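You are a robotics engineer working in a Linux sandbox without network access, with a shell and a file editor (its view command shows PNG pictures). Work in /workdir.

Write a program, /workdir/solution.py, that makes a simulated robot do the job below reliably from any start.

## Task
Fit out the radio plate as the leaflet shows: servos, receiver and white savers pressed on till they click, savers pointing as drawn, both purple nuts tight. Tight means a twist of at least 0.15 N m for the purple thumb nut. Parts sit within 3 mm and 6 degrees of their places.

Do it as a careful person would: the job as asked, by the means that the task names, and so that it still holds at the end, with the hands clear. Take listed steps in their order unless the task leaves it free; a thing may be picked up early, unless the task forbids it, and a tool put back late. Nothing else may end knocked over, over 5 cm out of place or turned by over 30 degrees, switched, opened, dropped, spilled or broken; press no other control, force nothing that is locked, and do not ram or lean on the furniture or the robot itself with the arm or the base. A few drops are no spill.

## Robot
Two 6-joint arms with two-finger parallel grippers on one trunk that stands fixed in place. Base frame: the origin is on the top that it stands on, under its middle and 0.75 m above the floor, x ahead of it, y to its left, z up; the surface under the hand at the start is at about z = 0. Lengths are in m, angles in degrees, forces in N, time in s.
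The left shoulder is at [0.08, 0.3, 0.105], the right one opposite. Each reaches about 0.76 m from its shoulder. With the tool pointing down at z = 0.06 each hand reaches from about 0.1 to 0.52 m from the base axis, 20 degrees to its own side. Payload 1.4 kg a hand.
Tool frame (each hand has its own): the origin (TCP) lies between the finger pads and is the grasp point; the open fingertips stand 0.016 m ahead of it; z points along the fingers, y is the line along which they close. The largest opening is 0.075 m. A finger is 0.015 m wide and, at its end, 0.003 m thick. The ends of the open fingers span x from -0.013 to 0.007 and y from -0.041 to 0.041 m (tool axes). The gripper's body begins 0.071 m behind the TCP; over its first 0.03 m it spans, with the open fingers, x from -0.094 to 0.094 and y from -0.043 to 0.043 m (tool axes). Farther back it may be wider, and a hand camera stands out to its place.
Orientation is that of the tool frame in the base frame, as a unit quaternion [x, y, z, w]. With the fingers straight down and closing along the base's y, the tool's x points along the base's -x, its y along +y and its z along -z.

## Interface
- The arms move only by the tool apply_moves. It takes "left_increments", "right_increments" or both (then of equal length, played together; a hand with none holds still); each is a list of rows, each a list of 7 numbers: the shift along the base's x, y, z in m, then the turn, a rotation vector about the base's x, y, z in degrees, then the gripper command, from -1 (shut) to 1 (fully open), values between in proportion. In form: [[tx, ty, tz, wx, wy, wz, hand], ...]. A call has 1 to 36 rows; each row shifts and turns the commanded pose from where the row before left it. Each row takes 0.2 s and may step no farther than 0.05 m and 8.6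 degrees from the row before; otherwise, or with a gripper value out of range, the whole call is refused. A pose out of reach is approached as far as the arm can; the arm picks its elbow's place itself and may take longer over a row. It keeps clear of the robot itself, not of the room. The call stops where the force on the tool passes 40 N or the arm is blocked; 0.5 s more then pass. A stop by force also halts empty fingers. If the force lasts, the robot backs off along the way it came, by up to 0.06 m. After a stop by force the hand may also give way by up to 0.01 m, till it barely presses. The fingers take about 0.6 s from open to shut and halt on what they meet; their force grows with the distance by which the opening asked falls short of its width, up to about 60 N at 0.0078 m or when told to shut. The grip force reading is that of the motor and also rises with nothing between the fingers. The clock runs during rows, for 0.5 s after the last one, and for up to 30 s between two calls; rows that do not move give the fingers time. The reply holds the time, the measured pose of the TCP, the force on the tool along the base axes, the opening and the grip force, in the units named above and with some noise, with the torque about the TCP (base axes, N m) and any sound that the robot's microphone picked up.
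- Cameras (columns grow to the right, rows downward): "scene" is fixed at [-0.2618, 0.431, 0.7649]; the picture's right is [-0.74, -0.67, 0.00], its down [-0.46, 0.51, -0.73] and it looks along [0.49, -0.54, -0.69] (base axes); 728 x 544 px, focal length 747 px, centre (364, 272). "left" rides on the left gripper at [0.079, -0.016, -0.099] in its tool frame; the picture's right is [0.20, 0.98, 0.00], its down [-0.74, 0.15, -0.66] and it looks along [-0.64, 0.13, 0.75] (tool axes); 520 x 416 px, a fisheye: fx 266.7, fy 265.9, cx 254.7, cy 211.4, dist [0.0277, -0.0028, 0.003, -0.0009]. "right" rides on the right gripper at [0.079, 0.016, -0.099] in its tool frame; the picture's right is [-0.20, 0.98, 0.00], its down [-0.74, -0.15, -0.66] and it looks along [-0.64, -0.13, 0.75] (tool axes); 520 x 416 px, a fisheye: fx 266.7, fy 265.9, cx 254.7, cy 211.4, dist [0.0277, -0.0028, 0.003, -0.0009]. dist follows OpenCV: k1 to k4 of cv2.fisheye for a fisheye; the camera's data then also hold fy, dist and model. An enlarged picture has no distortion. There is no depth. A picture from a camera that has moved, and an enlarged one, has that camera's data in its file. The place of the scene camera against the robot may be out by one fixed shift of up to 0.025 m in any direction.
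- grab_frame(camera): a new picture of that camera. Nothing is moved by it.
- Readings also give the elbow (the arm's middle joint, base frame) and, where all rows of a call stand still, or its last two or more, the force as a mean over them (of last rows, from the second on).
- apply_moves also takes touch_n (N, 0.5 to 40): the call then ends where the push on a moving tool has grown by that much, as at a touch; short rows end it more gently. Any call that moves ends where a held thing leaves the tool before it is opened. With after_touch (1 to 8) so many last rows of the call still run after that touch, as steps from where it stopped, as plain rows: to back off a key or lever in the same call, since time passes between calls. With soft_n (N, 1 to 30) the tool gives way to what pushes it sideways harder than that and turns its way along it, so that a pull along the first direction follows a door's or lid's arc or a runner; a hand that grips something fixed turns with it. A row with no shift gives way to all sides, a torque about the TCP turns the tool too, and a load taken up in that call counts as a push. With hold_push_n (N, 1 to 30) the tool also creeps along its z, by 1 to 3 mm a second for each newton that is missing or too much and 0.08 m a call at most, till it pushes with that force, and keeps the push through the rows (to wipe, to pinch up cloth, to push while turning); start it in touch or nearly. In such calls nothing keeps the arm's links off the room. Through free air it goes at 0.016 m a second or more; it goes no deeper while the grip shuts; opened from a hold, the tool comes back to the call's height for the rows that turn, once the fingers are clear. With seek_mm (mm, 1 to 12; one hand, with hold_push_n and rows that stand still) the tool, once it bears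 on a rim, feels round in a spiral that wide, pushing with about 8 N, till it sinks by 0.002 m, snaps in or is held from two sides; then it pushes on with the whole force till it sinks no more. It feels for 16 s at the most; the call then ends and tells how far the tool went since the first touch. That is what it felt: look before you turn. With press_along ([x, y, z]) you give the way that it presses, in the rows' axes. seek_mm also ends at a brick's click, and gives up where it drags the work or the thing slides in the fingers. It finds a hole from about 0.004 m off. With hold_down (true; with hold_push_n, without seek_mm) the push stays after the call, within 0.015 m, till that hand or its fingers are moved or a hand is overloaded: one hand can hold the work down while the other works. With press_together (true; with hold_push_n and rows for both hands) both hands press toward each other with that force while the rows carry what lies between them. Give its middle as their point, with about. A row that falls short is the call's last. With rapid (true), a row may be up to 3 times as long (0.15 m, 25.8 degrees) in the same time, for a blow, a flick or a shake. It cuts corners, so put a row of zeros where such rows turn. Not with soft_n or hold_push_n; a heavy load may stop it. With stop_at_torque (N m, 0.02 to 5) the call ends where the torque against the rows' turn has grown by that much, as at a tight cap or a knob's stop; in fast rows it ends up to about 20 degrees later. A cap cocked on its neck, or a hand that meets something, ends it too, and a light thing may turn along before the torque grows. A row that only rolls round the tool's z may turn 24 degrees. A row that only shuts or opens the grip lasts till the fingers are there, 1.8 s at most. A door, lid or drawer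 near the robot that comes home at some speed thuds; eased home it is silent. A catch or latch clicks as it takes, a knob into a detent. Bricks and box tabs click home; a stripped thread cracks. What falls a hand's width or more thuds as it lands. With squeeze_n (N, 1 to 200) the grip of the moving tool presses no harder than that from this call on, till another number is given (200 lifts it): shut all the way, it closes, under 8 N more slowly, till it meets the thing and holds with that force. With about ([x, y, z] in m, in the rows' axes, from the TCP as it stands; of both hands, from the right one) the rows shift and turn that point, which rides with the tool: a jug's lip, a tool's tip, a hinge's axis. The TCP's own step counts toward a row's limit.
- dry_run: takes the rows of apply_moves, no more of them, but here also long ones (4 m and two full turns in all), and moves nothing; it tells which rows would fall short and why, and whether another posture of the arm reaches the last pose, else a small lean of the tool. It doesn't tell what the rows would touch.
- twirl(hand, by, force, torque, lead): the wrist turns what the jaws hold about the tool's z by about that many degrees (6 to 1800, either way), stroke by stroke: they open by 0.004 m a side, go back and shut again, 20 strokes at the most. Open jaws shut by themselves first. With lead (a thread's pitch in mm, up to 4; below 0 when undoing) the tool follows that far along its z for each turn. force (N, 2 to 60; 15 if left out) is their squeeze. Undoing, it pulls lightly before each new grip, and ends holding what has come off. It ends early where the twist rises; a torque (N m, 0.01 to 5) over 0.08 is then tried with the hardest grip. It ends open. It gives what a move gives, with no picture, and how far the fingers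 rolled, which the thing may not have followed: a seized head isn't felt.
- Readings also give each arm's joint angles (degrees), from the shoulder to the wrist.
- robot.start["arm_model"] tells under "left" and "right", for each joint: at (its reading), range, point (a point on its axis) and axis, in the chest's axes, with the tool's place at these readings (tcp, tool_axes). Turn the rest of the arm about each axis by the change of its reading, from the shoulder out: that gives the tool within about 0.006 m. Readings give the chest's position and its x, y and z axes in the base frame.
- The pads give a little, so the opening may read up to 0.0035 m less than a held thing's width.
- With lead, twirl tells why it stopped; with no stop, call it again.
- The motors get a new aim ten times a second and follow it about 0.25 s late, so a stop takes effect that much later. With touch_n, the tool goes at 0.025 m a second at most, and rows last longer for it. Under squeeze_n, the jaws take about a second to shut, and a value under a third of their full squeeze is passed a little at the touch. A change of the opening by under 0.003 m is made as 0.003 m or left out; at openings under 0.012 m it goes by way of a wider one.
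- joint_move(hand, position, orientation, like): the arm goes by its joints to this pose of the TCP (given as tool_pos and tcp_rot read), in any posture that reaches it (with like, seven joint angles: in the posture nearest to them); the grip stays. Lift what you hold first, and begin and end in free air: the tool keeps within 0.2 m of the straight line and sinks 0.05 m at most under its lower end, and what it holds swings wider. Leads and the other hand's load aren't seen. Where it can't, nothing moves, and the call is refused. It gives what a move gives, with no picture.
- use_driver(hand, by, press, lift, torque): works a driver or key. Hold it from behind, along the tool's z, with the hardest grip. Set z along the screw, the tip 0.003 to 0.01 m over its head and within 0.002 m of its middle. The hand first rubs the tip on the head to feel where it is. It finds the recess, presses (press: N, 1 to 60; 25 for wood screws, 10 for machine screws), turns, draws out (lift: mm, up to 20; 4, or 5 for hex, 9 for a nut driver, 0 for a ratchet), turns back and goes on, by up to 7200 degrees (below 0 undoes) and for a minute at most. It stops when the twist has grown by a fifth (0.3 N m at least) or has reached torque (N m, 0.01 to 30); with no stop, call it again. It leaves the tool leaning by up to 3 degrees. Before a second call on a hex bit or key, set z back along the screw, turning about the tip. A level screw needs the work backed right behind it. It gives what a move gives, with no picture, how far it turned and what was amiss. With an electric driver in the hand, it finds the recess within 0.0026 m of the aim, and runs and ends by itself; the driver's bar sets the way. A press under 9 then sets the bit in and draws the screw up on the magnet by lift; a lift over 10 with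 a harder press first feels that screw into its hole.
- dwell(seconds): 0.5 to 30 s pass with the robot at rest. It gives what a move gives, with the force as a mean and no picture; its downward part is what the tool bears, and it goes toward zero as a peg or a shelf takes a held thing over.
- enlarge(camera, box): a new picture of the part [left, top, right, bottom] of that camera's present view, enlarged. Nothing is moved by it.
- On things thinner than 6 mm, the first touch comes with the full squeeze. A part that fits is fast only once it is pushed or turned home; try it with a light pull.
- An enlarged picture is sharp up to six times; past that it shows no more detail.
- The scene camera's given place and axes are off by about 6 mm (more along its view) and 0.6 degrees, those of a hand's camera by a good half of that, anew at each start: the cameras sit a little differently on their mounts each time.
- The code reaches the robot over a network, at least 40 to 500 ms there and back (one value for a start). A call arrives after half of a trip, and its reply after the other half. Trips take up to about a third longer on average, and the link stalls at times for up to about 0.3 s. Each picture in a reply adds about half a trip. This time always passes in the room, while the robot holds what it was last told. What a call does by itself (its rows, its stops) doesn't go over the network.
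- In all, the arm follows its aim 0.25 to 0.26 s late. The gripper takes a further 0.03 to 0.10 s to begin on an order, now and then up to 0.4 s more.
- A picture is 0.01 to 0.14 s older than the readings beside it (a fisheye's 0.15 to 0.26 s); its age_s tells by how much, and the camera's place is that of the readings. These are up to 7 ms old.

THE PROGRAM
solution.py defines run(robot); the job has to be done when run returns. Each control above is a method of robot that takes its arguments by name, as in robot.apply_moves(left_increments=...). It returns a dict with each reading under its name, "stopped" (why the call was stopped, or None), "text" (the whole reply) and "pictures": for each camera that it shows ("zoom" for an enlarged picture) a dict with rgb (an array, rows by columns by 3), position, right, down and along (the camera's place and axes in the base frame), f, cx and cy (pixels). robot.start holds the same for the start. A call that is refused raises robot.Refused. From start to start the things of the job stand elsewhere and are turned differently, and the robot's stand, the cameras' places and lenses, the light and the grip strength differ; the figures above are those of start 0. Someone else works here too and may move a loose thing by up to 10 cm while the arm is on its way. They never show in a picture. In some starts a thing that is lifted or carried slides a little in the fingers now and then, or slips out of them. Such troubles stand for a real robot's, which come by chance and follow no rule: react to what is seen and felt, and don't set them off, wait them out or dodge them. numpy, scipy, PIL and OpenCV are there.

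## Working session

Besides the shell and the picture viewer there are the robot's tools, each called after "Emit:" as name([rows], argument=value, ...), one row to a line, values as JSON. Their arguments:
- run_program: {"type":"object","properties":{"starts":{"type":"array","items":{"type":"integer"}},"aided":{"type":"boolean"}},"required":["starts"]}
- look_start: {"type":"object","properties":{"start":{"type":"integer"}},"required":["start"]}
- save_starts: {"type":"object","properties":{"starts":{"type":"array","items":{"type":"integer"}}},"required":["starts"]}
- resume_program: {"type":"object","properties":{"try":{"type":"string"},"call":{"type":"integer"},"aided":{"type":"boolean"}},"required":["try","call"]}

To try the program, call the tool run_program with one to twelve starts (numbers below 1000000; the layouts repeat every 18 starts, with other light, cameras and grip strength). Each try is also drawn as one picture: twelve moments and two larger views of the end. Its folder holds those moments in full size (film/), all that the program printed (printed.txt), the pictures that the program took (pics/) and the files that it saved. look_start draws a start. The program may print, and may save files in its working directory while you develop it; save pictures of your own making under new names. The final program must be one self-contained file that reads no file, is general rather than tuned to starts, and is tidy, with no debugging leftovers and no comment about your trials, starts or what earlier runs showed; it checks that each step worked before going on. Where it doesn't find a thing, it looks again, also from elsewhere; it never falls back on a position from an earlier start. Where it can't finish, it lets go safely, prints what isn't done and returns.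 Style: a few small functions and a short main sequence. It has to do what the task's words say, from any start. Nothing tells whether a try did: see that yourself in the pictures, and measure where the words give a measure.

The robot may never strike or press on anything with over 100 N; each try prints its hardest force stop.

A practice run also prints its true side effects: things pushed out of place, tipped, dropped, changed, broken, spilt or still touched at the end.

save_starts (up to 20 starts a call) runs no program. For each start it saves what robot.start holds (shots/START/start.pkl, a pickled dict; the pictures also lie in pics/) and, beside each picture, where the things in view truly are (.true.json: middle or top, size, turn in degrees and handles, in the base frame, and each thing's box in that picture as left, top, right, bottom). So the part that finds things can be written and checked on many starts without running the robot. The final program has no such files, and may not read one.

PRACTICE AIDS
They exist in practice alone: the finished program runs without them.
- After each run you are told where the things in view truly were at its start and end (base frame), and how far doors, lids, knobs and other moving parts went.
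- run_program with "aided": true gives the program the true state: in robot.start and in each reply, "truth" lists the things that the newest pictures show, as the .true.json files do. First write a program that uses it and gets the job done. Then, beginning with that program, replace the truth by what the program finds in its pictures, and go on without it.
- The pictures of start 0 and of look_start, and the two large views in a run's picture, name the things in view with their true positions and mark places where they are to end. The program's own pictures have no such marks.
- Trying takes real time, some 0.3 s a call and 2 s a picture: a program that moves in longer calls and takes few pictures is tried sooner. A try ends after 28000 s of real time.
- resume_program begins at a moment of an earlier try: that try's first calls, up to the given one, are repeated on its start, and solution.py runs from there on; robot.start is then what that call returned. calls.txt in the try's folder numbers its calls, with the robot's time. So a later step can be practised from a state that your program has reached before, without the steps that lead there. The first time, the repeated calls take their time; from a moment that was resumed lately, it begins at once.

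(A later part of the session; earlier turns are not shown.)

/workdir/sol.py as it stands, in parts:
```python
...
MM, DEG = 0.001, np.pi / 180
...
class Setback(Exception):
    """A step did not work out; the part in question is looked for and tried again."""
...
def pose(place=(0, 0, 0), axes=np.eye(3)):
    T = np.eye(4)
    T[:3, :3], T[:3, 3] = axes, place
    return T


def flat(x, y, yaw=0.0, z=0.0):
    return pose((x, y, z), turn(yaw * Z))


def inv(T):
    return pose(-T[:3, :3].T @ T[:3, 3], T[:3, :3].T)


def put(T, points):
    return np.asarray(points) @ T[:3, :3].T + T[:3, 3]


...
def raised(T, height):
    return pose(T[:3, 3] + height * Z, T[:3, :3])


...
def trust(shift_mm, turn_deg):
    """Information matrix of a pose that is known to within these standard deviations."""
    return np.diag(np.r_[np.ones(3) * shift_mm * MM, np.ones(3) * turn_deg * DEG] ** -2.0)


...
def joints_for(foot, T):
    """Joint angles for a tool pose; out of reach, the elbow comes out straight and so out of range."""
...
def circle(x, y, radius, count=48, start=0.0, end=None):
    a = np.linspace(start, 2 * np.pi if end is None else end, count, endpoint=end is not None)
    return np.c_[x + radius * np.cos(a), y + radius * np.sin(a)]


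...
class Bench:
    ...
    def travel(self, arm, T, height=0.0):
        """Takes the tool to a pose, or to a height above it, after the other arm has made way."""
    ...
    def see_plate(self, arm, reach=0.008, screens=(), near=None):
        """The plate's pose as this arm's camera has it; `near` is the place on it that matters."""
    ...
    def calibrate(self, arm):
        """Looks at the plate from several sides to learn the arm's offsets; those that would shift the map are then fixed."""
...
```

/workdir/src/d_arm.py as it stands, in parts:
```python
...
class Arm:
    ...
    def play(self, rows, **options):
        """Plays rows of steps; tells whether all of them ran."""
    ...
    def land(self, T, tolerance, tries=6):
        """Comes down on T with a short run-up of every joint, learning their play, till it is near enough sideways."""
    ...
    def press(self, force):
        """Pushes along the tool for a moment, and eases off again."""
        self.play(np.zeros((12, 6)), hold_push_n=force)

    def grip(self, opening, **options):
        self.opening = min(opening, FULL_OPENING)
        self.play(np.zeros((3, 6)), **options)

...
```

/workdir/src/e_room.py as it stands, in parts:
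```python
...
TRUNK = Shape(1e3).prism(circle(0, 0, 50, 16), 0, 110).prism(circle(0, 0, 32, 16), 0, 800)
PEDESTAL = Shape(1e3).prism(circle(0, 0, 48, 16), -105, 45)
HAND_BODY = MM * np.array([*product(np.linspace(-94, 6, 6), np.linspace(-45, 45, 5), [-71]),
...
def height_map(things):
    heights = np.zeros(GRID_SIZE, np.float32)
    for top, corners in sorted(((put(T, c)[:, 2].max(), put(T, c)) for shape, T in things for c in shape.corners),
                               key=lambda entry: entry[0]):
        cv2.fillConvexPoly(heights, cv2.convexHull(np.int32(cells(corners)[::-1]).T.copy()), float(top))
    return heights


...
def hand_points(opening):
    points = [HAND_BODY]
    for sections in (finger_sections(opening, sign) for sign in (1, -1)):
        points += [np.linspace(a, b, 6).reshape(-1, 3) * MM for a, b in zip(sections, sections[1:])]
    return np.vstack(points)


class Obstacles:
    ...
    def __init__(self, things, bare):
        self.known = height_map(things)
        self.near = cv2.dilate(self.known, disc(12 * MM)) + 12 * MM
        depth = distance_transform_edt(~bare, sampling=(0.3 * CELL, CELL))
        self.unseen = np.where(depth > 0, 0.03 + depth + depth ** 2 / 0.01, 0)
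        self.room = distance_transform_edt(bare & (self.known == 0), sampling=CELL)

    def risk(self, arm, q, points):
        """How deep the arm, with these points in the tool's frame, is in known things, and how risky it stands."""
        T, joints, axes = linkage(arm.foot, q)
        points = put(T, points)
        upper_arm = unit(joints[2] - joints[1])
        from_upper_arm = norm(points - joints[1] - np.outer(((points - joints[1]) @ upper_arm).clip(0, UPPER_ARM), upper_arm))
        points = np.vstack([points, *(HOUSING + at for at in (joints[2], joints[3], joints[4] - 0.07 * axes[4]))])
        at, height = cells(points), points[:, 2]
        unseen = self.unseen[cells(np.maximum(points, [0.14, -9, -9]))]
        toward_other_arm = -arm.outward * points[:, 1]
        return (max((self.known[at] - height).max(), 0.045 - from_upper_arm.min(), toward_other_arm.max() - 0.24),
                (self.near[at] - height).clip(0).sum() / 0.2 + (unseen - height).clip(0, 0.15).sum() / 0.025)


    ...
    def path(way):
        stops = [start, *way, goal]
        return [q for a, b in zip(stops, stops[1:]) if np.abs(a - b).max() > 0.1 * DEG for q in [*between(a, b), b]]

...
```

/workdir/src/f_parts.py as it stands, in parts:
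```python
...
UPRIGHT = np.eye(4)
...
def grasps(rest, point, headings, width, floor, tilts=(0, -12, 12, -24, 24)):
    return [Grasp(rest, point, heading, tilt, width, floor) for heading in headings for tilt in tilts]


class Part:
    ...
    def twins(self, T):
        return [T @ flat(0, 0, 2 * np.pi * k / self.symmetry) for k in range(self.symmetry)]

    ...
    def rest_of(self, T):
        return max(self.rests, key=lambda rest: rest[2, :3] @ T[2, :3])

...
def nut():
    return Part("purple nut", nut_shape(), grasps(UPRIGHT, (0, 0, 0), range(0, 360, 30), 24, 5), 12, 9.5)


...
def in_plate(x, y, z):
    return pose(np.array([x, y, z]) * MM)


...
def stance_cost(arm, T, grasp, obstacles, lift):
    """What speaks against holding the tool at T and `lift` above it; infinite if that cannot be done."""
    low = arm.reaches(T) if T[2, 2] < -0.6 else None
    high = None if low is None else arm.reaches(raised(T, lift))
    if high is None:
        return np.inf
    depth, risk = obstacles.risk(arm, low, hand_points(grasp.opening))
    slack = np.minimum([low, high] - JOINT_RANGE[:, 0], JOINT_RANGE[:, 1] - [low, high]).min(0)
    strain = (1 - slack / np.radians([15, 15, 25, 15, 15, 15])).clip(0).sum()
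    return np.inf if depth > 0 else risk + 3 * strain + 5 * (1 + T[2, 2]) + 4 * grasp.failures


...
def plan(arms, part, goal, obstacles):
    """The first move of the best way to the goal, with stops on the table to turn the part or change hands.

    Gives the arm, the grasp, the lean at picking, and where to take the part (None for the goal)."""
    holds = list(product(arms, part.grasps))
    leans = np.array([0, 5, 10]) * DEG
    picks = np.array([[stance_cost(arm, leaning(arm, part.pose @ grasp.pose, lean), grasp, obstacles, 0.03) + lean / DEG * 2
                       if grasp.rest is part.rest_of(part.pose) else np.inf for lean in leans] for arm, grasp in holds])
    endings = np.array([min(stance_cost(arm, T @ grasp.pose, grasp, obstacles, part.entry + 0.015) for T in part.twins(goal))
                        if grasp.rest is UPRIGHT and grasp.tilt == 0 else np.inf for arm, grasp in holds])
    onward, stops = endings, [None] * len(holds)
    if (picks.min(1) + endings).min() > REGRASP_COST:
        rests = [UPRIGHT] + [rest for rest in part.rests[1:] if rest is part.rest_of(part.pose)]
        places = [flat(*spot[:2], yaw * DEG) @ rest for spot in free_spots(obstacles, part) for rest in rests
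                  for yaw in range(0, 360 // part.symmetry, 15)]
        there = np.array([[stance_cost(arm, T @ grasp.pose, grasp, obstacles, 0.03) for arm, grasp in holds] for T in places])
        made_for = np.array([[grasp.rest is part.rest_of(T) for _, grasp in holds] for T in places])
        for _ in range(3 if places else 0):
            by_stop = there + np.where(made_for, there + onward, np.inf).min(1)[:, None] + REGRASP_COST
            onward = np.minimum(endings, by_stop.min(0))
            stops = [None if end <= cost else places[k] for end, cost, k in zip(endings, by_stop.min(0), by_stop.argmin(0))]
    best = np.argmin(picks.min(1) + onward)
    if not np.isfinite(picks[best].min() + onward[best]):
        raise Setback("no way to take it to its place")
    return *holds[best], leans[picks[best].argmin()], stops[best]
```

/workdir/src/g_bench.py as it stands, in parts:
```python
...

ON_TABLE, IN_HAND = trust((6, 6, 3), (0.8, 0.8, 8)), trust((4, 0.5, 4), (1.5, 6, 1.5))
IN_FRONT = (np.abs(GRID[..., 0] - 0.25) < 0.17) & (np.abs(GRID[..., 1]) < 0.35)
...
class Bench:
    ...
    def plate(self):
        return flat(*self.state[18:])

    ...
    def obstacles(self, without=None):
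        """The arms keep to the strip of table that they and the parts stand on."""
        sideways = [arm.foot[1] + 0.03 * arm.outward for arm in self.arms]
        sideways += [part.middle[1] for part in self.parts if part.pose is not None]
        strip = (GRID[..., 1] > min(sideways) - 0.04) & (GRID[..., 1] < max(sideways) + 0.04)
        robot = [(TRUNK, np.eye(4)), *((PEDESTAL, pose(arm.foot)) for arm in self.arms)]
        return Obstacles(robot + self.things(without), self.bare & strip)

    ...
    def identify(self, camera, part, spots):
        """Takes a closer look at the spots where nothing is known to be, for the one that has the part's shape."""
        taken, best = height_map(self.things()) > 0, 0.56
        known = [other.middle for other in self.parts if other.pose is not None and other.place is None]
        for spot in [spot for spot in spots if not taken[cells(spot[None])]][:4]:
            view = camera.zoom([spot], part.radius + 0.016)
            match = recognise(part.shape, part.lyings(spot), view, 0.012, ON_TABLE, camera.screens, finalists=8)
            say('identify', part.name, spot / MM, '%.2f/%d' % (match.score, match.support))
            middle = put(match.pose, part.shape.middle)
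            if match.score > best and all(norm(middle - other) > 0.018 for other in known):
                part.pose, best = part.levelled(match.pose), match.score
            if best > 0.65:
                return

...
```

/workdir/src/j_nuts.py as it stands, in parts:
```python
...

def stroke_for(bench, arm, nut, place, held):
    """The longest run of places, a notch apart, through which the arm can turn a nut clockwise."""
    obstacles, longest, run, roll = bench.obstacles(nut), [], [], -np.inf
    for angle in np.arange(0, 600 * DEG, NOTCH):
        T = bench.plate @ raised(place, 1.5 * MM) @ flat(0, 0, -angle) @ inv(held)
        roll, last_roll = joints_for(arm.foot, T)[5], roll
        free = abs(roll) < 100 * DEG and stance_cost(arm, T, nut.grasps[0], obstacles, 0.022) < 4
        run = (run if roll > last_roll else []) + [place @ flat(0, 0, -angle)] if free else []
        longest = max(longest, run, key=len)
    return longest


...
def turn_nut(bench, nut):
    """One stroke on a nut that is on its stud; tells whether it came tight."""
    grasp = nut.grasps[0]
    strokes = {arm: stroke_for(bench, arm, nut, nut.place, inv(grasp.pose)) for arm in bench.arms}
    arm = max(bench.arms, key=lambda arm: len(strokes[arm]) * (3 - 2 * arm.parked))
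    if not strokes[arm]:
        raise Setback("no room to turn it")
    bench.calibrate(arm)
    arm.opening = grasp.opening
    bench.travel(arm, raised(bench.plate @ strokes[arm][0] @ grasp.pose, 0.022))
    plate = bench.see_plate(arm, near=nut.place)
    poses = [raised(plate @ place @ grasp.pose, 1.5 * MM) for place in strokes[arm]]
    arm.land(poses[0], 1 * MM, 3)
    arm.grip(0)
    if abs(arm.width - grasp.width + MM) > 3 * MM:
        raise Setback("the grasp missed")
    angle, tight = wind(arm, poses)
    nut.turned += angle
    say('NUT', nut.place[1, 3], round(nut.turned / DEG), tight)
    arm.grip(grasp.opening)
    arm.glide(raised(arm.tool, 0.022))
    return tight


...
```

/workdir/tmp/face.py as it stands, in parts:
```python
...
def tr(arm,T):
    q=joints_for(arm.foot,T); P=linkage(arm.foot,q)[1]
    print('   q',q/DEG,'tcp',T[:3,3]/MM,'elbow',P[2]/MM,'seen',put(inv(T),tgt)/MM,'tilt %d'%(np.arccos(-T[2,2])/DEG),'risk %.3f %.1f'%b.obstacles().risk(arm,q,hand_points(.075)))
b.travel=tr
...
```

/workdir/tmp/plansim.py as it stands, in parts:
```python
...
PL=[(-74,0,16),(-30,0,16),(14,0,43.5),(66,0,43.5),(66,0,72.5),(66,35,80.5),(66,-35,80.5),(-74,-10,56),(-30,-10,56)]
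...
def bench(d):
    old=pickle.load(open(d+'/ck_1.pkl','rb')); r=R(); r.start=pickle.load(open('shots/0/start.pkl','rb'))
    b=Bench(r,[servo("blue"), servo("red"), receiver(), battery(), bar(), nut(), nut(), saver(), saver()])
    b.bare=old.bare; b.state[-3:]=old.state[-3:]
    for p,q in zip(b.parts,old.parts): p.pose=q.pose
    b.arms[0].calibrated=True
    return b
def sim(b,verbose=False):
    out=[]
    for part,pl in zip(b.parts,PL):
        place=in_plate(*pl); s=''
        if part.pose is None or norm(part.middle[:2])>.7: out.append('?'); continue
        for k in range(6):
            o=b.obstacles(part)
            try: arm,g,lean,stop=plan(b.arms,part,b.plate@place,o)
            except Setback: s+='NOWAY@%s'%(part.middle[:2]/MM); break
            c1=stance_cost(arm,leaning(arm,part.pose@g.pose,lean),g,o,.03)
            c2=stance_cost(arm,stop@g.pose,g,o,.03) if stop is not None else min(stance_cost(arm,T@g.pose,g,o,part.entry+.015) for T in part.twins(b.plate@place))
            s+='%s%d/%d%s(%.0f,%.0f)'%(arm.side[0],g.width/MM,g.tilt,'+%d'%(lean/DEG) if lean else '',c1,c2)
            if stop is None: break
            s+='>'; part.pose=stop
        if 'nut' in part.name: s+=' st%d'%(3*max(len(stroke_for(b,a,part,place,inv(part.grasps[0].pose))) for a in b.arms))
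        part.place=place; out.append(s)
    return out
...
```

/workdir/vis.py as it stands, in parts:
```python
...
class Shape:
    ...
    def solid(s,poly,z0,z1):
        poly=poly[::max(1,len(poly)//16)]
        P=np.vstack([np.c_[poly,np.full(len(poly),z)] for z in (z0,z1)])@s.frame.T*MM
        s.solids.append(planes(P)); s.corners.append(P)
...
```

```bash
cd /workdir && python3 - <<'E'
def sub(f,a,b):
    s=open(f).read(); assert s.count(a)>=1,(f,a); open(f,'w').write(s.replace(a,b))
sub('src/e_room.py','self.known = height_map(things)\n','self.known = height_map(things)\n        self.solid = np.where(self.known > 0, self.known, -0.008)\n')
sub('src/e_room.py','max((self.known[at] - height).max()','max((self.solid[at] - height).max()')
sub('src/g_bench.py','view, 0.012, ON_TABLE, camera.screens','view, 0.012, FROM_AFAR, camera.screens')
sub('src/g_bench.py','ON_TABLE, IN_HAND = trust((6, 6, 3), (0.8, 0.8, 8)), trust((4, 0.5, 4), (1.5, 6, 1.5))','FROM_AFAR, ON_TABLE = trust((6, 6, 0.5), (0.8, 0.8, 8)), trust((6, 6, 3), (0.8, 0.8, 8))\nIN_HAND = trust((4, 0.5, 4), (1.5, 6, 1.5))')
sub('src/f_parts.py','+ 4 * grasp.failures','+ 4 * grasp.failures + 3 * (not arm.calibrated)')
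sub('tmp/plansim.py',"    for p,q in zip(b.parts,old.parts): p.pose=q.pose\n","    for p,q in zip(b.parts,old.parts):\n        p.pose=q.pose\n        if p.pose is not None: p.pose[2,3]-=put(p.pose,p.shape.hull)[:,2].min()\n")
sub('tmp/plansim.py',">.7:",">.76:")
E
python3 build.py; cat > tmp/p5.py <<'E'
import sys; sys.path.insert(0,'tmp')
from plansim import *
b=bench('runs/032_start41'); p=b.parts[0]; o=b.obstacles(p); arm=b.arms[0]
for g in p.grasps:
    if g.rest is p.rest_of(p.pose):
        T=p.pose@g.pose; q=joints_for(arm.foot,T)
        if abs(q[5])<2.1: print(int(g.width/MM),g.tilt,q/DEG,'%.3f %.1f'%o.risk(arm,q,hand_points(g.opening)),'%.1f'%stance_cost(arm,T,g,o,.03))
for d in ('032_start41','032_start38','032_start44'):
  b=bench('runs/'+d); arm=b.arms[0]
  for p,pl in zip(b.parts[:5],PL): p.place=in_plate(*pl)
  n=b.parts[5]; o=b.obstacles(n); g=n.grasps[0]
  for y in (35,-35):
    print(d,y,put(b.plate,[.066,y*MM,0])/MM)
    for a in range(0,360,30):
        T=b.plate@in_plate(66,y,82)@flat(0,0,-a*DEG)@g.pose; q=joints_for(arm.foot,T)
        if abs(q[5])<2.: print('  ',q/DEG,'%.3f %.1f'%o.risk(arm,q,hand_points(g.opening)),'%.1f'%stance_cost(arm,T,g,o,.022))
E
./py tmp/p5.py
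```

```text
54 0 [ 44. -38. 154.  64.  90. -80.] 0.004 28.2 inf
54 -15 [  18.  -36.  152.   68.   76. -107.] 0.006 5.4 inf
54 15 [ 66. -28. 154.  62. 103. -57.] 0.078 21.6 inf
54 30 [ 80. -10. 152.  61. 111. -41.] 0.093 6.6 inf
54 40 [ 85.   3. 149.  61. 114. -32.] 0.097 7.4 inf
54 45 [ 87.  10. 147.  61. 115. -28.] 0.090 9.6 inf
54 0 [  1. -32. 152.  60.  90.  56.] 0.079 5.4 inf
54 -15 [ 24. -40. 153.  63. 105.  79.] 0.088 6.4 inf
54 15 [-14. -17. 148.  60.  80.  41.] 0.005 6.5 inf
54 -30 [ 50. -33. 153.  70. 119. 108.] 0.099 26.4 inf
54 30 [-22.   0. 143.  62.  74.  30.] -0.011 59.0 59.6
54 40 [-25.  12. 139.  65.  71.  24.] -0.007 104.9 106.1
54 45 [-27.  18. 137.  67.  70.  21.] 0.003 133.1 inf
38 24 [-110.  -55.  166.   89.   76.   33.] 0.124 52.8 inf
38 0 [ 27. -28. 150.  59.  90.  -7.] 0.036 2.5 inf
38 -12 [ 24. -46. 155.  59.  88. -10.] 0.058 4.6 inf
38 12 [ 29. -13. 144.  61.  91.  -5.] 0.030 1.4 inf
38 -24 [ 17. -65. 159.  63.  83. -15.] 0.075 9.8 inf
38 24 [ 30.   2. 137.  65.  92.  -4.] 0.019 0.5 inf
40 0 [ 52. -37. 153.  63.  90. -72.] 0.007 22.8 inf
40 -12 [ 31. -39. 153.  67.  78. -93.] 0.006 4.9 inf
40 12 [ 69. -28. 152.  62. 100. -55.] 0.058 21.2 inf
032_start41 35 [ 429. -153.    0.]
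   [19. 39. 57. 84. 90. 25.] -0.007 0.2 inf
   [17. 35. 64. 81. 90. 53.] -0.007 0.2 inf
   [15. 29. 73. 78. 90. 82.] -0.015 0.2 2.3
   [ 16.  24.  81.  76.  90. 112.] -0.045 0.1 3.5
   [ 28.  29.  74.  78.  90. -86.] -0.015 0.2 2.2
   [ 27.  34.  65.  81.  90. -57.] -0.045 0.1 inf
   [ 25.  38.  58.  83.  90. -29.] -0.015 0.2 inf
   [22. 40. 55. 85. 90. -2.] -0.007 0.2 inf
032_start41 -35 [ 422. -223.    0.]
   [10. 32. 69. 79. 90. 16.] -0.007 0.2 inf
   [ 7. 29. 73. 78. 90. 44.] -0.007 0.2 2.2
   [ 6. 24. 80. 76. 90. 72.] -0.015 0.2 1.7
   [  5.  19.  87.  74.  90. 102.] -0.045 0.1 1.3
   [ 19.  20.  86.  74.  90. -95.] -0.015 0.2 1.4
   [ 18.  25.  78.  76.  90. -66.] -0.045 0.1 1.8
   [ 16.  30.  72.  78.  90. -38.] -0.015 0.2 2.3
   [ 13.  32.  68.  80.  90. -11.] -0.007 0.2 inf
032_start38 35 [ 243. -223.    0.]
   [ 10. -16. 124.  73.  90.  86.] -0.007 0.2 1.1
   [  35.  -19.  125.   74.   90. -100.] -0.007 0.2 1.3
   [ 35. -14. 122.  72.  90. -70.] -0.007 0.2 1.0
   [ 31.  -9. 118.  71.  90. -43.] -0.007 0.2 0.8
   [ 27.  -7. 116.  71.  90. -18.] -0.015 0.2 0.8
   [ 21.  -6. 116.  71.  90.   7.] -0.035 0.2 0.8
   [ 16.  -8. 117.  71.  90.  32.] -0.015 0.2 0.8
   [ 12. -12. 120.  72.  90.  58.] -0.007 0.2 0.9
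032_start38 -35 [ 175. -241.    0.]
   [  8. -33. 133.  80.  90.  83.] -0.007 0.2 inf
   [ 47. -34. 133.  81.  90. -88.] -0.007 0.6 inf
   [ 44. -29. 131.  78.  90. -61.] -0.007 0.2 2.1
   [ 38. -25. 129.  76.  90. -36.] -0.007 0.2 1.8
   [ 32. -22. 128.  75.  90. -13.] 0.006 0.2 inf
   [ 24. -22. 127.  75.  90.   9.] 0.005 0.2 inf
   [ 17. -24. 129.  76.  90.  32.] -0.015 0.2 1.7
   [ 11. -28. 131.  77.  90.  56.] -0.007 0.2 2.0
032_start44 35 [ 307. -110.    0.]
   [ 43.  16.  92.  73.  90. -40.] -0.007 0.2 1.1
   [ 39.  18.  89.  73.  90. -13.] -0.007 0.2 1.3
   [36. 18. 89. 73. 90. 13.] -0.015 0.2 1.2
   [32. 16. 92. 73. 90. 40.] -0.040 0.1 1.0
   [30. 12. 97. 72. 90. 68.] -0.015 0.2 0.9
   [ 30.   7. 102.  71.  90.  97.] -0.007 0.2 0.8
   [ 45.   7. 102.  71.  90. -97.] -0.015 0.2 0.7
   [ 45.  12.  97.  72.  90. -68.] -0.007 0.2 0.9
032_start44 -35 [ 376. -119.    0.]
   [ 35.  27.  76.  77.  90. -48.] -0.007 0.2 2.0
   [ 32.  30.  71.  79.  90. -21.] -0.007 0.2 2.4
   [29. 31. 70. 79. 90.  6.] -0.015 0.2 inf
   [26. 29. 73. 78. 90. 33.] -0.045 0.2 2.2
   [24. 25. 79. 76. 90. 61.] -0.015 0.2 1.8
   [23. 20. 86. 74. 90. 90.] -0.007 0.2 1.4
   [  36.   17.   90.   73.   90. -106.] -0.015 0.2 1.9
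   [ 36.  22.  83.  75.  90. -76.] -0.007 0.2 1.6
```

```bash
cd /workdir && python3 - <<'E'
def sub(f,a,b):
    s=open(f).read(); assert s.count(a)>=1,(f,a); open(f,'w').write(s.replace(a,b))
R='src/e_room.py'
sub(R,'circle(0, 0, 48, 16), -105, 45)','circle(0, 0, 40, 16), -105, 45)')
sub(R,'0.045 - from_upper_arm.min(),','0.036 - from_upper_arm.min(),')
sub(R,'(self.near[at] - height).clip(0).sum() / 0.2 + (unseen - height).clip(0, 0.15).sum() / 0.025)','''(self.near[at] - height).clip(0).sum() / 0.2 + (unseen - height).clip(0, 0.15).sum() / 0.025
                + max(0, 0.055 - from_upper_arm.min()) / 0.006)''')
F='src/f_parts.py'
sub(F,' + 3 * (not arm.calibrated)','')
sub(F,'''    endings = np.array([min(stance_cost(arm, T @ grasp.pose, grasp, obstacles, part.entry + 0.015) for T in part.twins(goal))
                        if grasp.rest is UPRIGHT and grasp.tilt == 0 else np.inf for arm, grasp in holds])
''','''    endings = np.array([min(stance_cost(arm, T @ grasp.pose, grasp, obstacles, part.entry + 0.015) for T in part.twins(goal))
                        + abs(grasp.tilt) / 4 if grasp.rest is UPRIGHT and abs(grasp.tilt) <= 12 else np.inf
                        for arm, grasp in holds])
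''')
sub(F,'''    return np.inf if depth > 0 else risk + 3 * strain + 5 * (1 + T[2, 2]) + 4 * grasp.failures''','''    return np.inf if depth > 0 else risk + 3 * strain + 5 * (1 + T[2, 2]) + 4 * grasp.failures + 2 * (not arm.calibrated)''')
N='src/j_nuts.py'
sub(N,'nut.grasps[0], obstacles, 0.022) < 4','nut.grasps[0], obstacles, 0) < 7')
sub(N,'''def stroke_for(bench, arm, nut, place, held):''','''def stroke_for(bench, arm, nut, place, held):''')
s=open(N).read()
a=s.index("    grasp = nut.grasps[0]\n"); b=s.index("    arm.grip(0)\n")
s=s[:a]+'''    choices = [(arm, grasp, stroke_for(bench, arm, nut, nut.place, inv(grasp.pose)))
               for arm in bench.arms for grasp in nut.grasps[:3]]
    arm, grasp, stroke = max(choices, key=lambda c: len(c[2]) * (3 - 2 * c[0].parked) / (1 + abs(c[1].tilt) / 30))
    if not stroke:
        raise Setback("no room to turn it")
    bench.calibrate(arm)
    arm.opening = grasp.opening
    start = bench.plate @ stroke[0] @ grasp.pose
    bench.travel(arm, start, start[2, 3] + 0.024)
    plate = bench.see_plate(arm, near=nut.place)
    poses = [raised(plate @ place @ grasp.pose, max(0.5, 2 - 0.2 * k) * MM) for k, place in enumerate(stroke)]
    arm.land(poses[0], 1 * MM, 3)
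'''+s[b:]
open(N,'w').write(s)
sub('src/d_arm.py','''        """Pushes along the tool for a moment, and eases off again."""
        self.play(np.zeros((12, 6)), hold_push_n=force)''','''        """Pushes down for a moment, and eases off again."""
        self.play(np.zeros((12, 6)), hold_push_n=force, press_along=[0, 0, -1])''')
sub('tmp/plansim.py',"max(len(stroke_for(b,a,part,place,inv(part.grasps[0].pose))) for a in b.arms)","max(len(stroke_for(b,a,part,place,inv(g.pose))) for a in b.arms for g in part.grasps[:3])")
E
python3 build.py; ./py tmp/plansim.py 032 033
```

```text
0 r54/-45(2,2)>r20/0(2,1) | r54/-40(2,2)>r20/0(1,1) | r26/0(0,1) | r29/0(0,1) | r18/0(1,1) | r24/0(0,1) st243 | r24/0(2,1) st231 | r15/0(0,0) | r15/0(0,0)
1 r38/0(0,0)>r54/-40(2,2)>r20/0(0,4) | l38/-12(136,2)>r54/40(2,2)>r20/0(0,3) | l36/0(3,2) | r29/0(2,1) | r18/0(1,2) | r24/0(0,1) st216 | r24/0(0,1) st219 | r15/-12(0,1) | r15/0(0,2)
2 r40/0(0,0)>r54/-45(2,2)>r20/0(0,1) | r54/-15(1,1)>r54/-45(2,1)>r20/0(0,1) | r36/0(0,0) | r29/0(1,1) | r18/0(1,1) | r24/0(0,1) st246 | r24/0(1,2) st243 | r15/0(0,0) | r15/0(0,0)
3 r54/-15(1,1)>r54/40(2,2)>r20/0(0,1) | r38/12(0,0)>r54/-45(2,1)>r20/0(1,1) | r26/12(3,2) | r29/0(0,1) | r18/0(1,1) | r24/0(0,1) st246 | r24/0(2,1) st261 | r15/12(3,2) | r15/0(0,0)
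4 r40/12(0,0)>r54/40(2,2)>r20/0(0,1) | l54/-45(26,4)>r54/-45(2,1)>r20/0(2,1) | r36/0(0,1) | r29/0(0,1) | r18/0(1,1) | r24/0(0,1) st216 | r24/0(1,1) st234 | r15/0(0,0) | r15/-24(1,1)>r15/0(0,0)
5 r54/15(5,1)>r54/40(2,2)>r20/0(0,1) | r54/0(1,1)>r54/40(2,2)>r20/0(0,1) | r36/0+5(3,1) | r29/0(0,1) | r18/0(1,3) | r24/0(0,2) st201 | r24/0(1,1) st213 | r15/0(0,0) | l15/-12(6,2)>r15/0(0,0)
6 r40/-12(1,0)>r54/-45(2,1)>r20/0(0,1) | r40/-12(0,0)>r54/40(2,2)>r20/0(0,1) | l26/24(7,2)>r36/0(0,0) | r29/0(0,1) | r18/0(1,1) | r24/0(2,1) st240 | l24/-12(2,2)>r24/0(0,1) st240 | l15/0(2,2) | r15/0(0,0)
7 r54/0(1,1)>r54/-45(2,1)>r20/0(0,1) | l54/-40(7,4)>r20/0(0,1) | r36/-12(0,0) | r29/0(4,1) | r18/0(7,1) | r24/0(0,1) st243 | r24/0(2,1) st240 | r15/0(1,1) | r15/0(0,0)
8 r54/40(3,2)>r20/0(0,1) | r38/0(0,0)>r54/-45(2,1)>r20/0(0,1) | r36/12(5,3) | NOWAY@[ 152. -349.] | r18/0(1,2) | r24/0(0,1) st213 | r24/12(6,0) st213 | r15/0(0,0) | r15/0(0,0)
9 r54/-40(2,2)>r20/0(0,1) | r54/-45(3,1)>r20/0(0,1) | r36/0(0,0) | r29/0(2,1) | r18/0(1,1) | r24/-12(0,0) st246 | r24/-12(5,0) st243 | r15/0(1,0) | r15/0(0,0)
10 r54/-45(2,1)>r20/0(0,1) | l54/-45(4,3)>r20/0(0,1) | r36/0(0,1) | r29/0(0,1) | r18/0(5,1) | r24/0(0,1) st216 | r24/0(0,1) st237 | r15/0(0,0) | r15/0(0,0)
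11 l54/-40(4,4)>r20/0(0,1) | r38/-12(0,0)>r54/40(2,2)>r20/0(0,1) | l26/-12(3,3) | r29/0(0,1) | NOWAY@[ 186. -224.] | r24/0(0,1) st219 | r24/0(0,1) st240 | r15/-12(1,0) | r15/0(1,0)
12 r54/-45(2,2)>r20/0(0,1) | r54/-40(2,2)>r20/0(0,1) | r26/0(0,1) | r29/0(0,1) | r18/0(1,1) | r24/0(0,1) st246 | r24/-12(3,0) st228 | r15/0(0,0) | r15/0(0,0)
13 r54/-40(2,2)>r20/0(1,1) | r54/-45(3,3)>r20/0(0,1) | r36/0(0,0) | r29/0(0,1) | r18/0(1,1) | r24/0(0,1) st228 | r24/0(0,1) st168 | r15/0(0,0) | r15/0(0,0)
14 r38/-12(0,0)>r54/-45(2,1)>r20/0(0,1) | l54/-40(4,4)>r20/0(0,1) | r36/0(0,0) | r29/0(0,1) | r18/0(1,1) | r24/0(5,1) st216 | r24/0(0,1) st240 | r15/0(1,0) | r15/0(3,0)
```

```bash
cd /workdir; ls; wc -l src/*; cat dev.py; cat build.py; git log --oneline | head
```

```text
__pycache__
build.py
core.py
dev.py
exp.py
fitdims.py
harness.py
mont.py
pics
py
refine.py
runs
shapes.py
shots
sol.py
solution.py
src
start0
tmp
vis.py
  128 src/a_geometry.py
  140 src/b_shapes.py
  223 src/c_vision.py
  183 src/d_arm.py
   99 src/e_room.py
  147 src/f_parts.py
  259 src/g_bench.py
  110 src/i_carry.py
   85 src/j_nuts.py
   62 src/k_main.py
 1436 total
"""Development hooks: logging and overlays."""
import sys,time,os,pickle,traceback; sys.path.insert(0,'/workdir')
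import sol
from sol import *
from harness import Log
from PIL import Image
np.set_printoptions(precision=1,suppress=True,linewidth=250)
U=np.r_[[MM]*3,[DEG]*3]
class S: n=0; robot=None; bench=None; step=0; truth={}
def say(*a):
    with open('log.txt','a') as f: print('[%d]'%S.robot.n,*a,file=f)
sol.say=say; sol.U=U
def overlay(tag,view,items,screens=()):
    img=view.rgb.copy()
    for shape,T in items:
        for u in visible_edges(shape,T,view,screens)[1]: cv2.circle(img,tuple(np.round(u*16).astype(int)),10,(0,255,0),-1,cv2.LINE_AA,4)
    cv2.putText(img,'%d %s'%(S.robot.n,tag),(3,16),0,.55,(255,0,255),2)
    os.makedirs('ov',exist_ok=True); Image.fromarray(img).save('ov/%04d_%s.jpg'%(S.robot.n,tag.split()[0]),quality=85)
best={}
_M=Match.__init__
def M(self,sightings,start,prior,expected=None,screens=(),**k):
    _M(self,sightings,start,prior,expected,screens,**k)
    if 'm' not in best or self.score>best['m'].score: best.update(m=self,s=sightings,screens=screens,n=S.robot.n)
Match.__init__=M
def watch(cls,name,show):
    f=getattr(cls,name)
    def g(*a,**k):
        best.clear(); out=None; t=time.time(); ok=False
        try:
            out=f(*a,**k); ok=True; return out
        finally:
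            if 'm' in best:
                m=best['m']; shape,view=best['s'][0]; overlay('%s %.2f'%(name,m.score),view,[(shape,m.pose)],best['screens'])
                if name.startswith('see'):
                    pic={k:v for k,v in S.pic.items() if k!='rgb'}
                    with open('fits.pkl','ab') as f_: pickle.dump(dict(n=S.robot.n,what=name,shape=getattr(shape,'tag','plate'),pic=pic,cam=view.pose,pose=m.pose,score=m.score,plate=a[0].plate,tool=a[1].tool,width=a[1].width),f_)
                say(name,'score %.2f/%d'%(m.score,m.support),show(out,*a) if ok else 'FAILED','%.1fs'%(time.time()-t))
    setattr(cls,name,g)
watch(Arm,'find_mount',lambda o,arm:gap(arm.given_mount,arm.mount)/U)
watch(Bench,'find_plate',lambda o,b:b.state[18:]/[MM,MM,DEG])
watch(Bench,'identify',lambda o,b,c,part,s:part.name)
watch(Bench,'see_plate',lambda o,b,arm,*a:(gap(b.plate,o)/U,b.state[18:]/[MM,MM,DEG],arm.offsets/DEG,(arm.foot-arm.given_foot)/MM))
watch(Bench,'see_loose',lambda o,b,arm,part,*a:part.middle/MM)
watch(Bench,'see_held',lambda o,b,arm,part,held:gap(held,o)/U)
_call=Arm.call
PLAIN=('stops so far','left_','right_','chest','t:','right joints','left joints')
def call(self,control,**k):
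    r=_call(self,control,**k); extra=[l for l in r['text'].split('\n') if not l.startswith(PLAIN)]
    if extra: say('  >>',control,' | '.join(extra))
    return r
Arm.call=call
def wrap(robot):
    S.robot=Log(robot); return S.robot
def tell(robot,*keys):
    r=robot.grab_frame(camera='scene')
    say('truth',[(t['name'][:9],t['centre'],t['yaw'],t['tilt']) for t in r.get('truth',[]) if t['name'].startswith(keys)])
_View=View.__init__
def V(self,picture,cam):
    _View(self,picture,cam); S.pic=picture
View.__init__=V
_Part=Part.__init__
def P_(self,name,shape,*a,**k):
    _Part(self,name,shape,*a,**k); shape.tag=name.split()[1]
Part.__init__=P_
_off=Carry.offset
def off(self,place):
    o=_off(self,place); say('OFF',self.part.name[:8],o/U,'F',self.arm.reply[self.arm.side+'_contact_force']); return o
Carry.offset=off
_press=Arm.press
def press(self,f): say('press',f); _press(self,f)
Arm.press=press
def mapimg(b,name):
    o=b.obstacles(); img=np.zeros((*GRID_SIZE,3),np.uint8); img[b.bare]=(200,170,110); img[~b.bare]=np.clip(o.unseen[~b.bare,None]*[900,0,0]+60,0,255); img[o.known>0]=(0,0,255)
    Image.fromarray(img[::-1,::-1][60:430,130:800]).save(name)
def checkpoint(tag,b):
    hold=[b.scene,*b.arms]; r=b.scene.robot
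    for a in hold: a.robot=None
    pickle.dump(b,open('ck_%s.pkl'%tag,'wb')); say('CHECKPOINT',tag)
    for a in hold: a.robot=r
def restore(robot,run,tag):
    """The bench as saved, with freshly built parts."""
    b=pickle.load(open('/workdir/runs/%s/ck_%s.pkl'%(run,tag),'rb'))
    for a in [b.scene,*b.arms]: a.robot=robot
    return b
_attempt=sol.attempt
def attempt(bench,step,*a):
    if S.step==0 and getattr(S,'resume',None):
        old=restore(S.robot,S.resume[0],S.resume[1])
        for p,q in zip(bench.parts,old.parts): p.pose,p.place,p.turned=q.pose,q.place,getattr(q,'turned',0)
        old.parts=bench.parts; bench.__dict__.update(old.__dict__)
    S.step+=1; S.bench=bench
    if getattr(S,'resume',None) and S.step<=S.resume[1]: return
    if S.step>S.last: raise Stop()
    if S.step in S.skip: return
    say('STEP',S.step,'t',max(x.reply['t'] for x in bench.arms)); _attempt(bench,step,*a); checkpoint(S.step,bench)
    if S.step==1:
        mapimg(bench,'map.png'); T=S.robot.start.get('truth',[])
        for p in bench.parts:
            if p.pose is None: say('FOUND',p.name,None); continue
            c=[t for t in T if t['name'].startswith(p.colour)]
            if c:
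                t=min(c,key=lambda t:norm(p.middle-t['centre'])); say('FOUND',p.name,(p.middle-t['centre'])/MM,'yaw %d'%((np.arctan2(*p.pose[1::-1,1])/DEG-90-t['yaw']+180)%360-180))
sol.attempt=attempt
class Stop(Exception): pass
def go(robot,last=99,resume=None,skip=()):
    S.last,S.resume,S.skip=last,resume,skip
    try: sol.run(wrap(robot))
    except Stop: pass
    except Exception: say(traceback.format_exc()); print(traceback.format_exc()[-600:])
import glob
open('/workdir/sol.py','w').write(''.join(open(f).read() for f in sorted(glob.glob('/workdir/src/*.py'))).rstrip()+'\n')bash: git: command not found
```

```bash
cd /workdir; cat src/a_geometry.py src/b_shapes.py
```

```text
"""Fits out the radio plate: servos, receiver, battery, bar, thumb nuts and servo savers.

Models of the parts are matched to the edges in enlarged pictures. The plate serves to calibrate
the arms, and every part is measured in the fingers, against the plate, before it is put in.
"""
from contextlib import suppress
from copy import copy
from functools import cached_property, lru_cache
from itertools import product

import cv2
import numpy as np
from scipy.linalg import block_diag
from scipy.ndimage import distance_transform_edt, median_filter
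from scipy.spatial import ConvexHull
from scipy.spatial.transform import Rotation

MM, DEG = 0.001, np.pi / 180
X, Y, Z = np.eye(3)


class Setback(Exception):
    """A step did not work out; the part in question is looked for and tried again."""


# ---------------------------------------------------------------- poses

def turn(vector):
    return cv2.Rodrigues(np.asarray(vector, float))[0]


def pose(place=(0, 0, 0), axes=np.eye(3)):
    T = np.eye(4)
    T[:3, :3], T[:3, 3] = axes, place
    return T


def flat(x, y, yaw=0.0, z=0.0):
    return pose((x, y, z), turn(yaw * Z))


def inv(T):
    return pose(-T[:3, :3].T @ T[:3, 3], T[:3, :3].T)


def put(T, points):
    return np.asarray(points) @ T[:3, :3].T + T[:3, 3]


def gap(A, B):
    """The shift and the turn that take pose A to pose B."""
    return np.r_[B[:3, 3] - A[:3, 3], Rotation.from_matrix(B[:3, :3] @ A[:3, :3].T).as_rotvec()]


def nudge(T, step):
    return pose(T[:3, 3] + step[:3], turn(step[3:]) @ T[:3, :3])


def raised(T, height):
    return pose(T[:3, 3] + height * Z, T[:3, :3])


def turned(T, vector, about):
    return pose(about, turn(vector)) @ pose(-np.asarray(about)) @ T


def norm(vectors):
    return np.linalg.norm(vectors, axis=-1)


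def unit(vectors):
    return vectors / (norm(vectors)[..., None] + 1e-12)


def trust(shift_mm, turn_deg):
    """Information matrix of a pose that is known to within these standard deviations."""
    return np.diag(np.r_[np.ones(3) * shift_mm * MM, np.ones(3) * turn_deg * DEG] ** -2.0)


# ---------------------------------------------------------------- kinematics

FOOT = np.array([0.06, 0.3, 0.105])
JOINT_RANGE = np.radians([[-145, 145], [-88, 118], [22, 175], [-88, 88], [2, 178], [-118, 118]])
SHOULDER, UPPER_ARM, FOREARM, WRIST = 0.02, 0.264, np.array([0.245, 0, 0.06]), 0.074
WRIST_TO_TCP = np.array([-0.044, 0, -0.1663])
DOWN = np.diag([-1.0, 1, -1])


def linkage(foot, q):
    """Pose of the tool, and a point on each joint's axis with that axis."""
    base = turn(q[0] * Z)
    upper = base @ turn(q[1] * Y)
    fore = upper @ turn((q[2] - np.pi / 2) * Y)
    wrist = fore @ turn((q[3] - np.pi / 2) * Y)
    hand = wrist @ turn((np.pi / 2 - q[4]) * X) @ turn(-q[5] * Z)
    points = np.cumsum([foot, SHOULDER * base[:, 0], UPPER_ARM * upper[:, 2], fore @ FOREARM,
                        -WRIST * wrist[:, 2], np.zeros(3)], axis=0)
    axes = np.array([Z, base[:, 1], base[:, 1], base[:, 1], -wrist[:, 0], -hand[:, 2]])
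    return pose(points[5] + hand @ WRIST_TO_TCP, hand @ DOWN), points, axes


def tool_at(foot, q):
    return linkage(foot, q)[0]


def jacobian(foot, q):
    T, points, axes = linkage(foot, q)
    return np.vstack([np.cross(axes, T[:3, 3] - points).T, axes.T])


def joints_for(foot, T):
    """Joint angles for a tool pose; out of reach, the elbow comes out straight and so out of range."""
    hand = T[:3, :3] @ DOWN
    centre = T[:3, 3] - hand @ WRIST_TO_TCP - foot
    swing = np.arctan2(centre[1], centre[0])
    M = turn(-swing * Z) @ hand
    pitch = np.arctan2(M[0, 2], M[2, 2])
    out = np.hypot(centre[0], centre[1]) - SHOULDER + WRIST * np.sin(pitch)
    up = centre[2] + WRIST * np.cos(pitch)
    a, b, d = UPPER_ARM, np.hypot(FOREARM[0], FOREARM[2]), np.hypot(out, up)
    at_shoulder, at_elbow, sideways = np.arccos(np.clip(
        [(a * a + d * d - b * b) / (2 * a * d), (a * a + b * b - d * d) / (2 * a * b), -M[1, 2]], -1, 1))
    shoulder = np.arctan2(out, up) - at_shoulder
    elbow = np.pi - at_elbow + np.arctan2(FOREARM[2], FOREARM[0])
    return np.array([swing, shoulder, elbow, pitch + np.pi - shoulder - elbow, sideways,
                     -np.arctan2(M[1, 0], M[1, 1])])


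# ---------------------------------------------------------------- models (sizes in mm)

def rectangle(x, y, half_x, half_y):
    return np.array([x, y]) + np.array([[-1, -1], [1, -1], [1, 1], [-1, 1]]) * [half_x, half_y]


def circle(x, y, radius, count=48, start=0.0, end=None):
    a = np.linspace(start, 2 * np.pi if end is None else end, count, endpoint=end is not None)
    return np.c_[x + radius * np.cos(a), y + radius * np.sin(a)]


class Shape:
    """Convex solids, and points along their edges, each with its direction, its two faces and its rounding."""

    def __init__(self, spacing):
        self.spacing, self.axes = spacing, np.eye(3)
        self.corners, self.planes, self.edges = [], [], np.zeros((0, 15))

    def line(self, a, b, face, other_face, crease, weight, radius=0.0):
        length = norm(np.subtract(b, a))
        count = max(1, int(np.ceil(length / self.spacing - 0.3)))
        points = np.linspace(a, b, 2 * count + 1)[1::2] @ self.axes.T * MM
        rest = np.r_[(np.array([np.subtract(b, a) / length, face, other_face]) @ self.axes.T).ravel(),
                     crease / (1 + 3 * abs(radius)), weight * min(1, length / count / self.spacing), radius * MM]
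        self.edges = np.vstack([self.edges, np.c_[points, np.tile(rest, (count, 1))]])

    def rim(self, outline, z, weight, up=1, out=1, radius=0.0):
        for a, b in zip(outline, np.roll(outline, -1, 0)) if weight else ():
            along = unit(b - a)
            self.line([*a, z], [*b, z], up * Z, [out * along[1], -out * along[0], 0], True, weight, radius)
        return self

    def loft(self, low, high, weight, creases=True, radius=0.0):
        """The solid between two outlines in space, with the edges that join them."""
        faces = unit(np.cross(np.roll(high, -1, 0) - low, high - np.roll(low, -1, 0)))
        faces *= np.sign(faces[0] @ (low[0] - low.mean(0)))
        for a, b, face, other in zip(low, high, faces, np.roll(faces, 1, 0)):
            self.line(a, b, face, other, creases and face @ other < 0.5, weight, radius)
        every = max(1, len(low) // 16)
        self.corners.append(np.vstack([low[::every], high[::every]]) @ self.axes.T * MM)
        self.planes.append(np.unique(ConvexHull(self.corners[-1]).equations.round(7), axis=0))
        return faces

    def prism(self, outline, bottom, top, weights=(1, 1, 1), radius=0.0):
        """The weights are those of the top, foot and side edges."""
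        self.rim(outline, top, weights[0], radius=radius).rim(outline, bottom, weights[1], up=-1, radius=radius)
        self.loft(*(np.c_[outline, np.full(len(outline), z)] for z in (bottom, top)), weights[2], radius=radius)
        return self

    @property
    def hull(self):
        return np.vstack(self.corners)

    @property
    def middle(self):
        return (self.hull.min(0) + self.hull.max(0)) / 2


DECK, STUD_TOP = 42.0, 90.0


def plate_shape():
    shape = Shape(2.5).prism(rectangle(0, 0, 100, 48), 0, 10, (0.5, 0.2, 0.3), 0.5)
    shape.prism(rectangle(0, 0, 96, 43.9), DECK - 2, DECK, (1, 0, 0))
    for x in (-74, -30):
        shape.rim(rectangle(x, 0, 10.3, 20.35), DECK, 0.5, out=-1)
    for x, half_x, half_y, top in ((14, 16.5, 21.5, 49.5), (66, 18.2, 29.7, 52.5)):
        shape.prism(rectangle(x, 0, half_x, half_y), DECK, top, (1.5, 1.5, 1.5))
    for y in (-35, 35):
        shape.prism(circle(66, y, 2.55, 24), DECK, STUD_TOP, (0, 0, 1))
    return shape


def servo_shape():
    shape = Shape(1.0).prism(rectangle(0, 0, 10, 20), 0.3, 38, radius=0.7)
    for y in (-23, 23):
        shape.prism(rectangle(0, y, 9.5, 4), 26, 28.5, radius=0.6)
    shape.prism(circle(0, -10, 6.6), 38, 40, (0.7, 0, 0.7))
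    shape.prism(circle(0, -10, 2.8, 24), 40, 43.8, (2, 1, 2), 0.3)
    return shape.rim(rectangle(0, 10.1, 9.75, 6.15), 38, 1.5)


def receiver_shape():
    shape = Shape(1.0).prism(rectangle(0, 0, 13, 18), 0, 17, radius=1.4)
    return shape.rim(rectangle(0, 11.3, 10, 4.2), 17.2, 2)


def battery_shape():
    shape = Shape(1.2)
    shape.axes = turn(np.pi / 2 * X)
    corners = [circle(x, z, 7.5, 8, k * np.pi / 2, (k + 1) * np.pi / 2)
               for k, (x, z) in enumerate(np.roll(rectangle(0, 14.5, 7, 7), 2, 0))]
    return shape.prism(np.vstack(corners), -26, 26, radius=0.3)


def bar_shape():
    shape = Shape(1.2).prism(rectangle(0, 0, 9, 44), 0, 8, radius=1.0)
    for y in (-35, 35):
        shape.rim(circle(0, y, 2.85, 24), 8, 3, out=-1).rim(circle(0, y, 2.85, 24), 0, 3, up=-1, out=-1)
    return shape


def nut_shape():
    shape = Shape(0.8).prism(circle(0, 0, 12.45), 4.3, 15, radius=1.2).prism(circle(0, 0, 6.5), 0, 4.3, (0, 1, 1))
    return shape.rim(circle(0, 0, 2.8, 24), 15, 3, out=-1).rim(circle(0, 0, 2.8, 24), 0, 3, up=-1, out=-1)


def saver_shape():
    shape = Shape(0.7).prism(circle(0, 0, 7.55), 0, 11.2, radius=0.2)
    shape.prism(np.vstack([circle(0, -21, 3, 9, np.pi, 2 * np.pi), [[4.5, -5], [-4.5, -5]]]), 0, 3.2, radius=0.3)
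    for y in (-13, -17, -21):
        shape.rim(circle(0, y, 0.87, 8), 3.2, 2, out=-1)
    return shape.rim(circle(0, 0, 2.37, 24), 12, 2, out=-1)


FINGERTIP = 16 * MM
FINGER_SECTIONS = ((16, 5.2, -7, 0.1, 2.9), (-10.9, 5.3, -26.8, 0.1, 7.6), (-40, 5.6, -57.5, 3.1, 19.5),
                   (-71, 6, -90, 3.1, 28))  # z, front, back, inner and outer face


def finger_sections(opening, sign):
    return [np.array([[x, sign * (opening / MM / 2 + y), z]
                      for x, y in ((front, inner), (front, outer), (back, outer), (back, inner))])
            for z, front, back, inner, outer in FINGER_SECTIONS]


def fingers_shape(opening):
    shape = Shape(1.0)
    for sign in (1, -1):
        tip, middle, root, _ = finger_sections(opening, sign)
        faces = shape.loft(tip, middle, 1, creases=False)
        shape.loft(middle, root, 0.7, creases=False)
        for a, b, face in zip(tip, np.roll(tip, -1, 0), faces):
            shape.line(a, b, face, Z, False, 3)
    return shape


PLATE = plate_shape()
```

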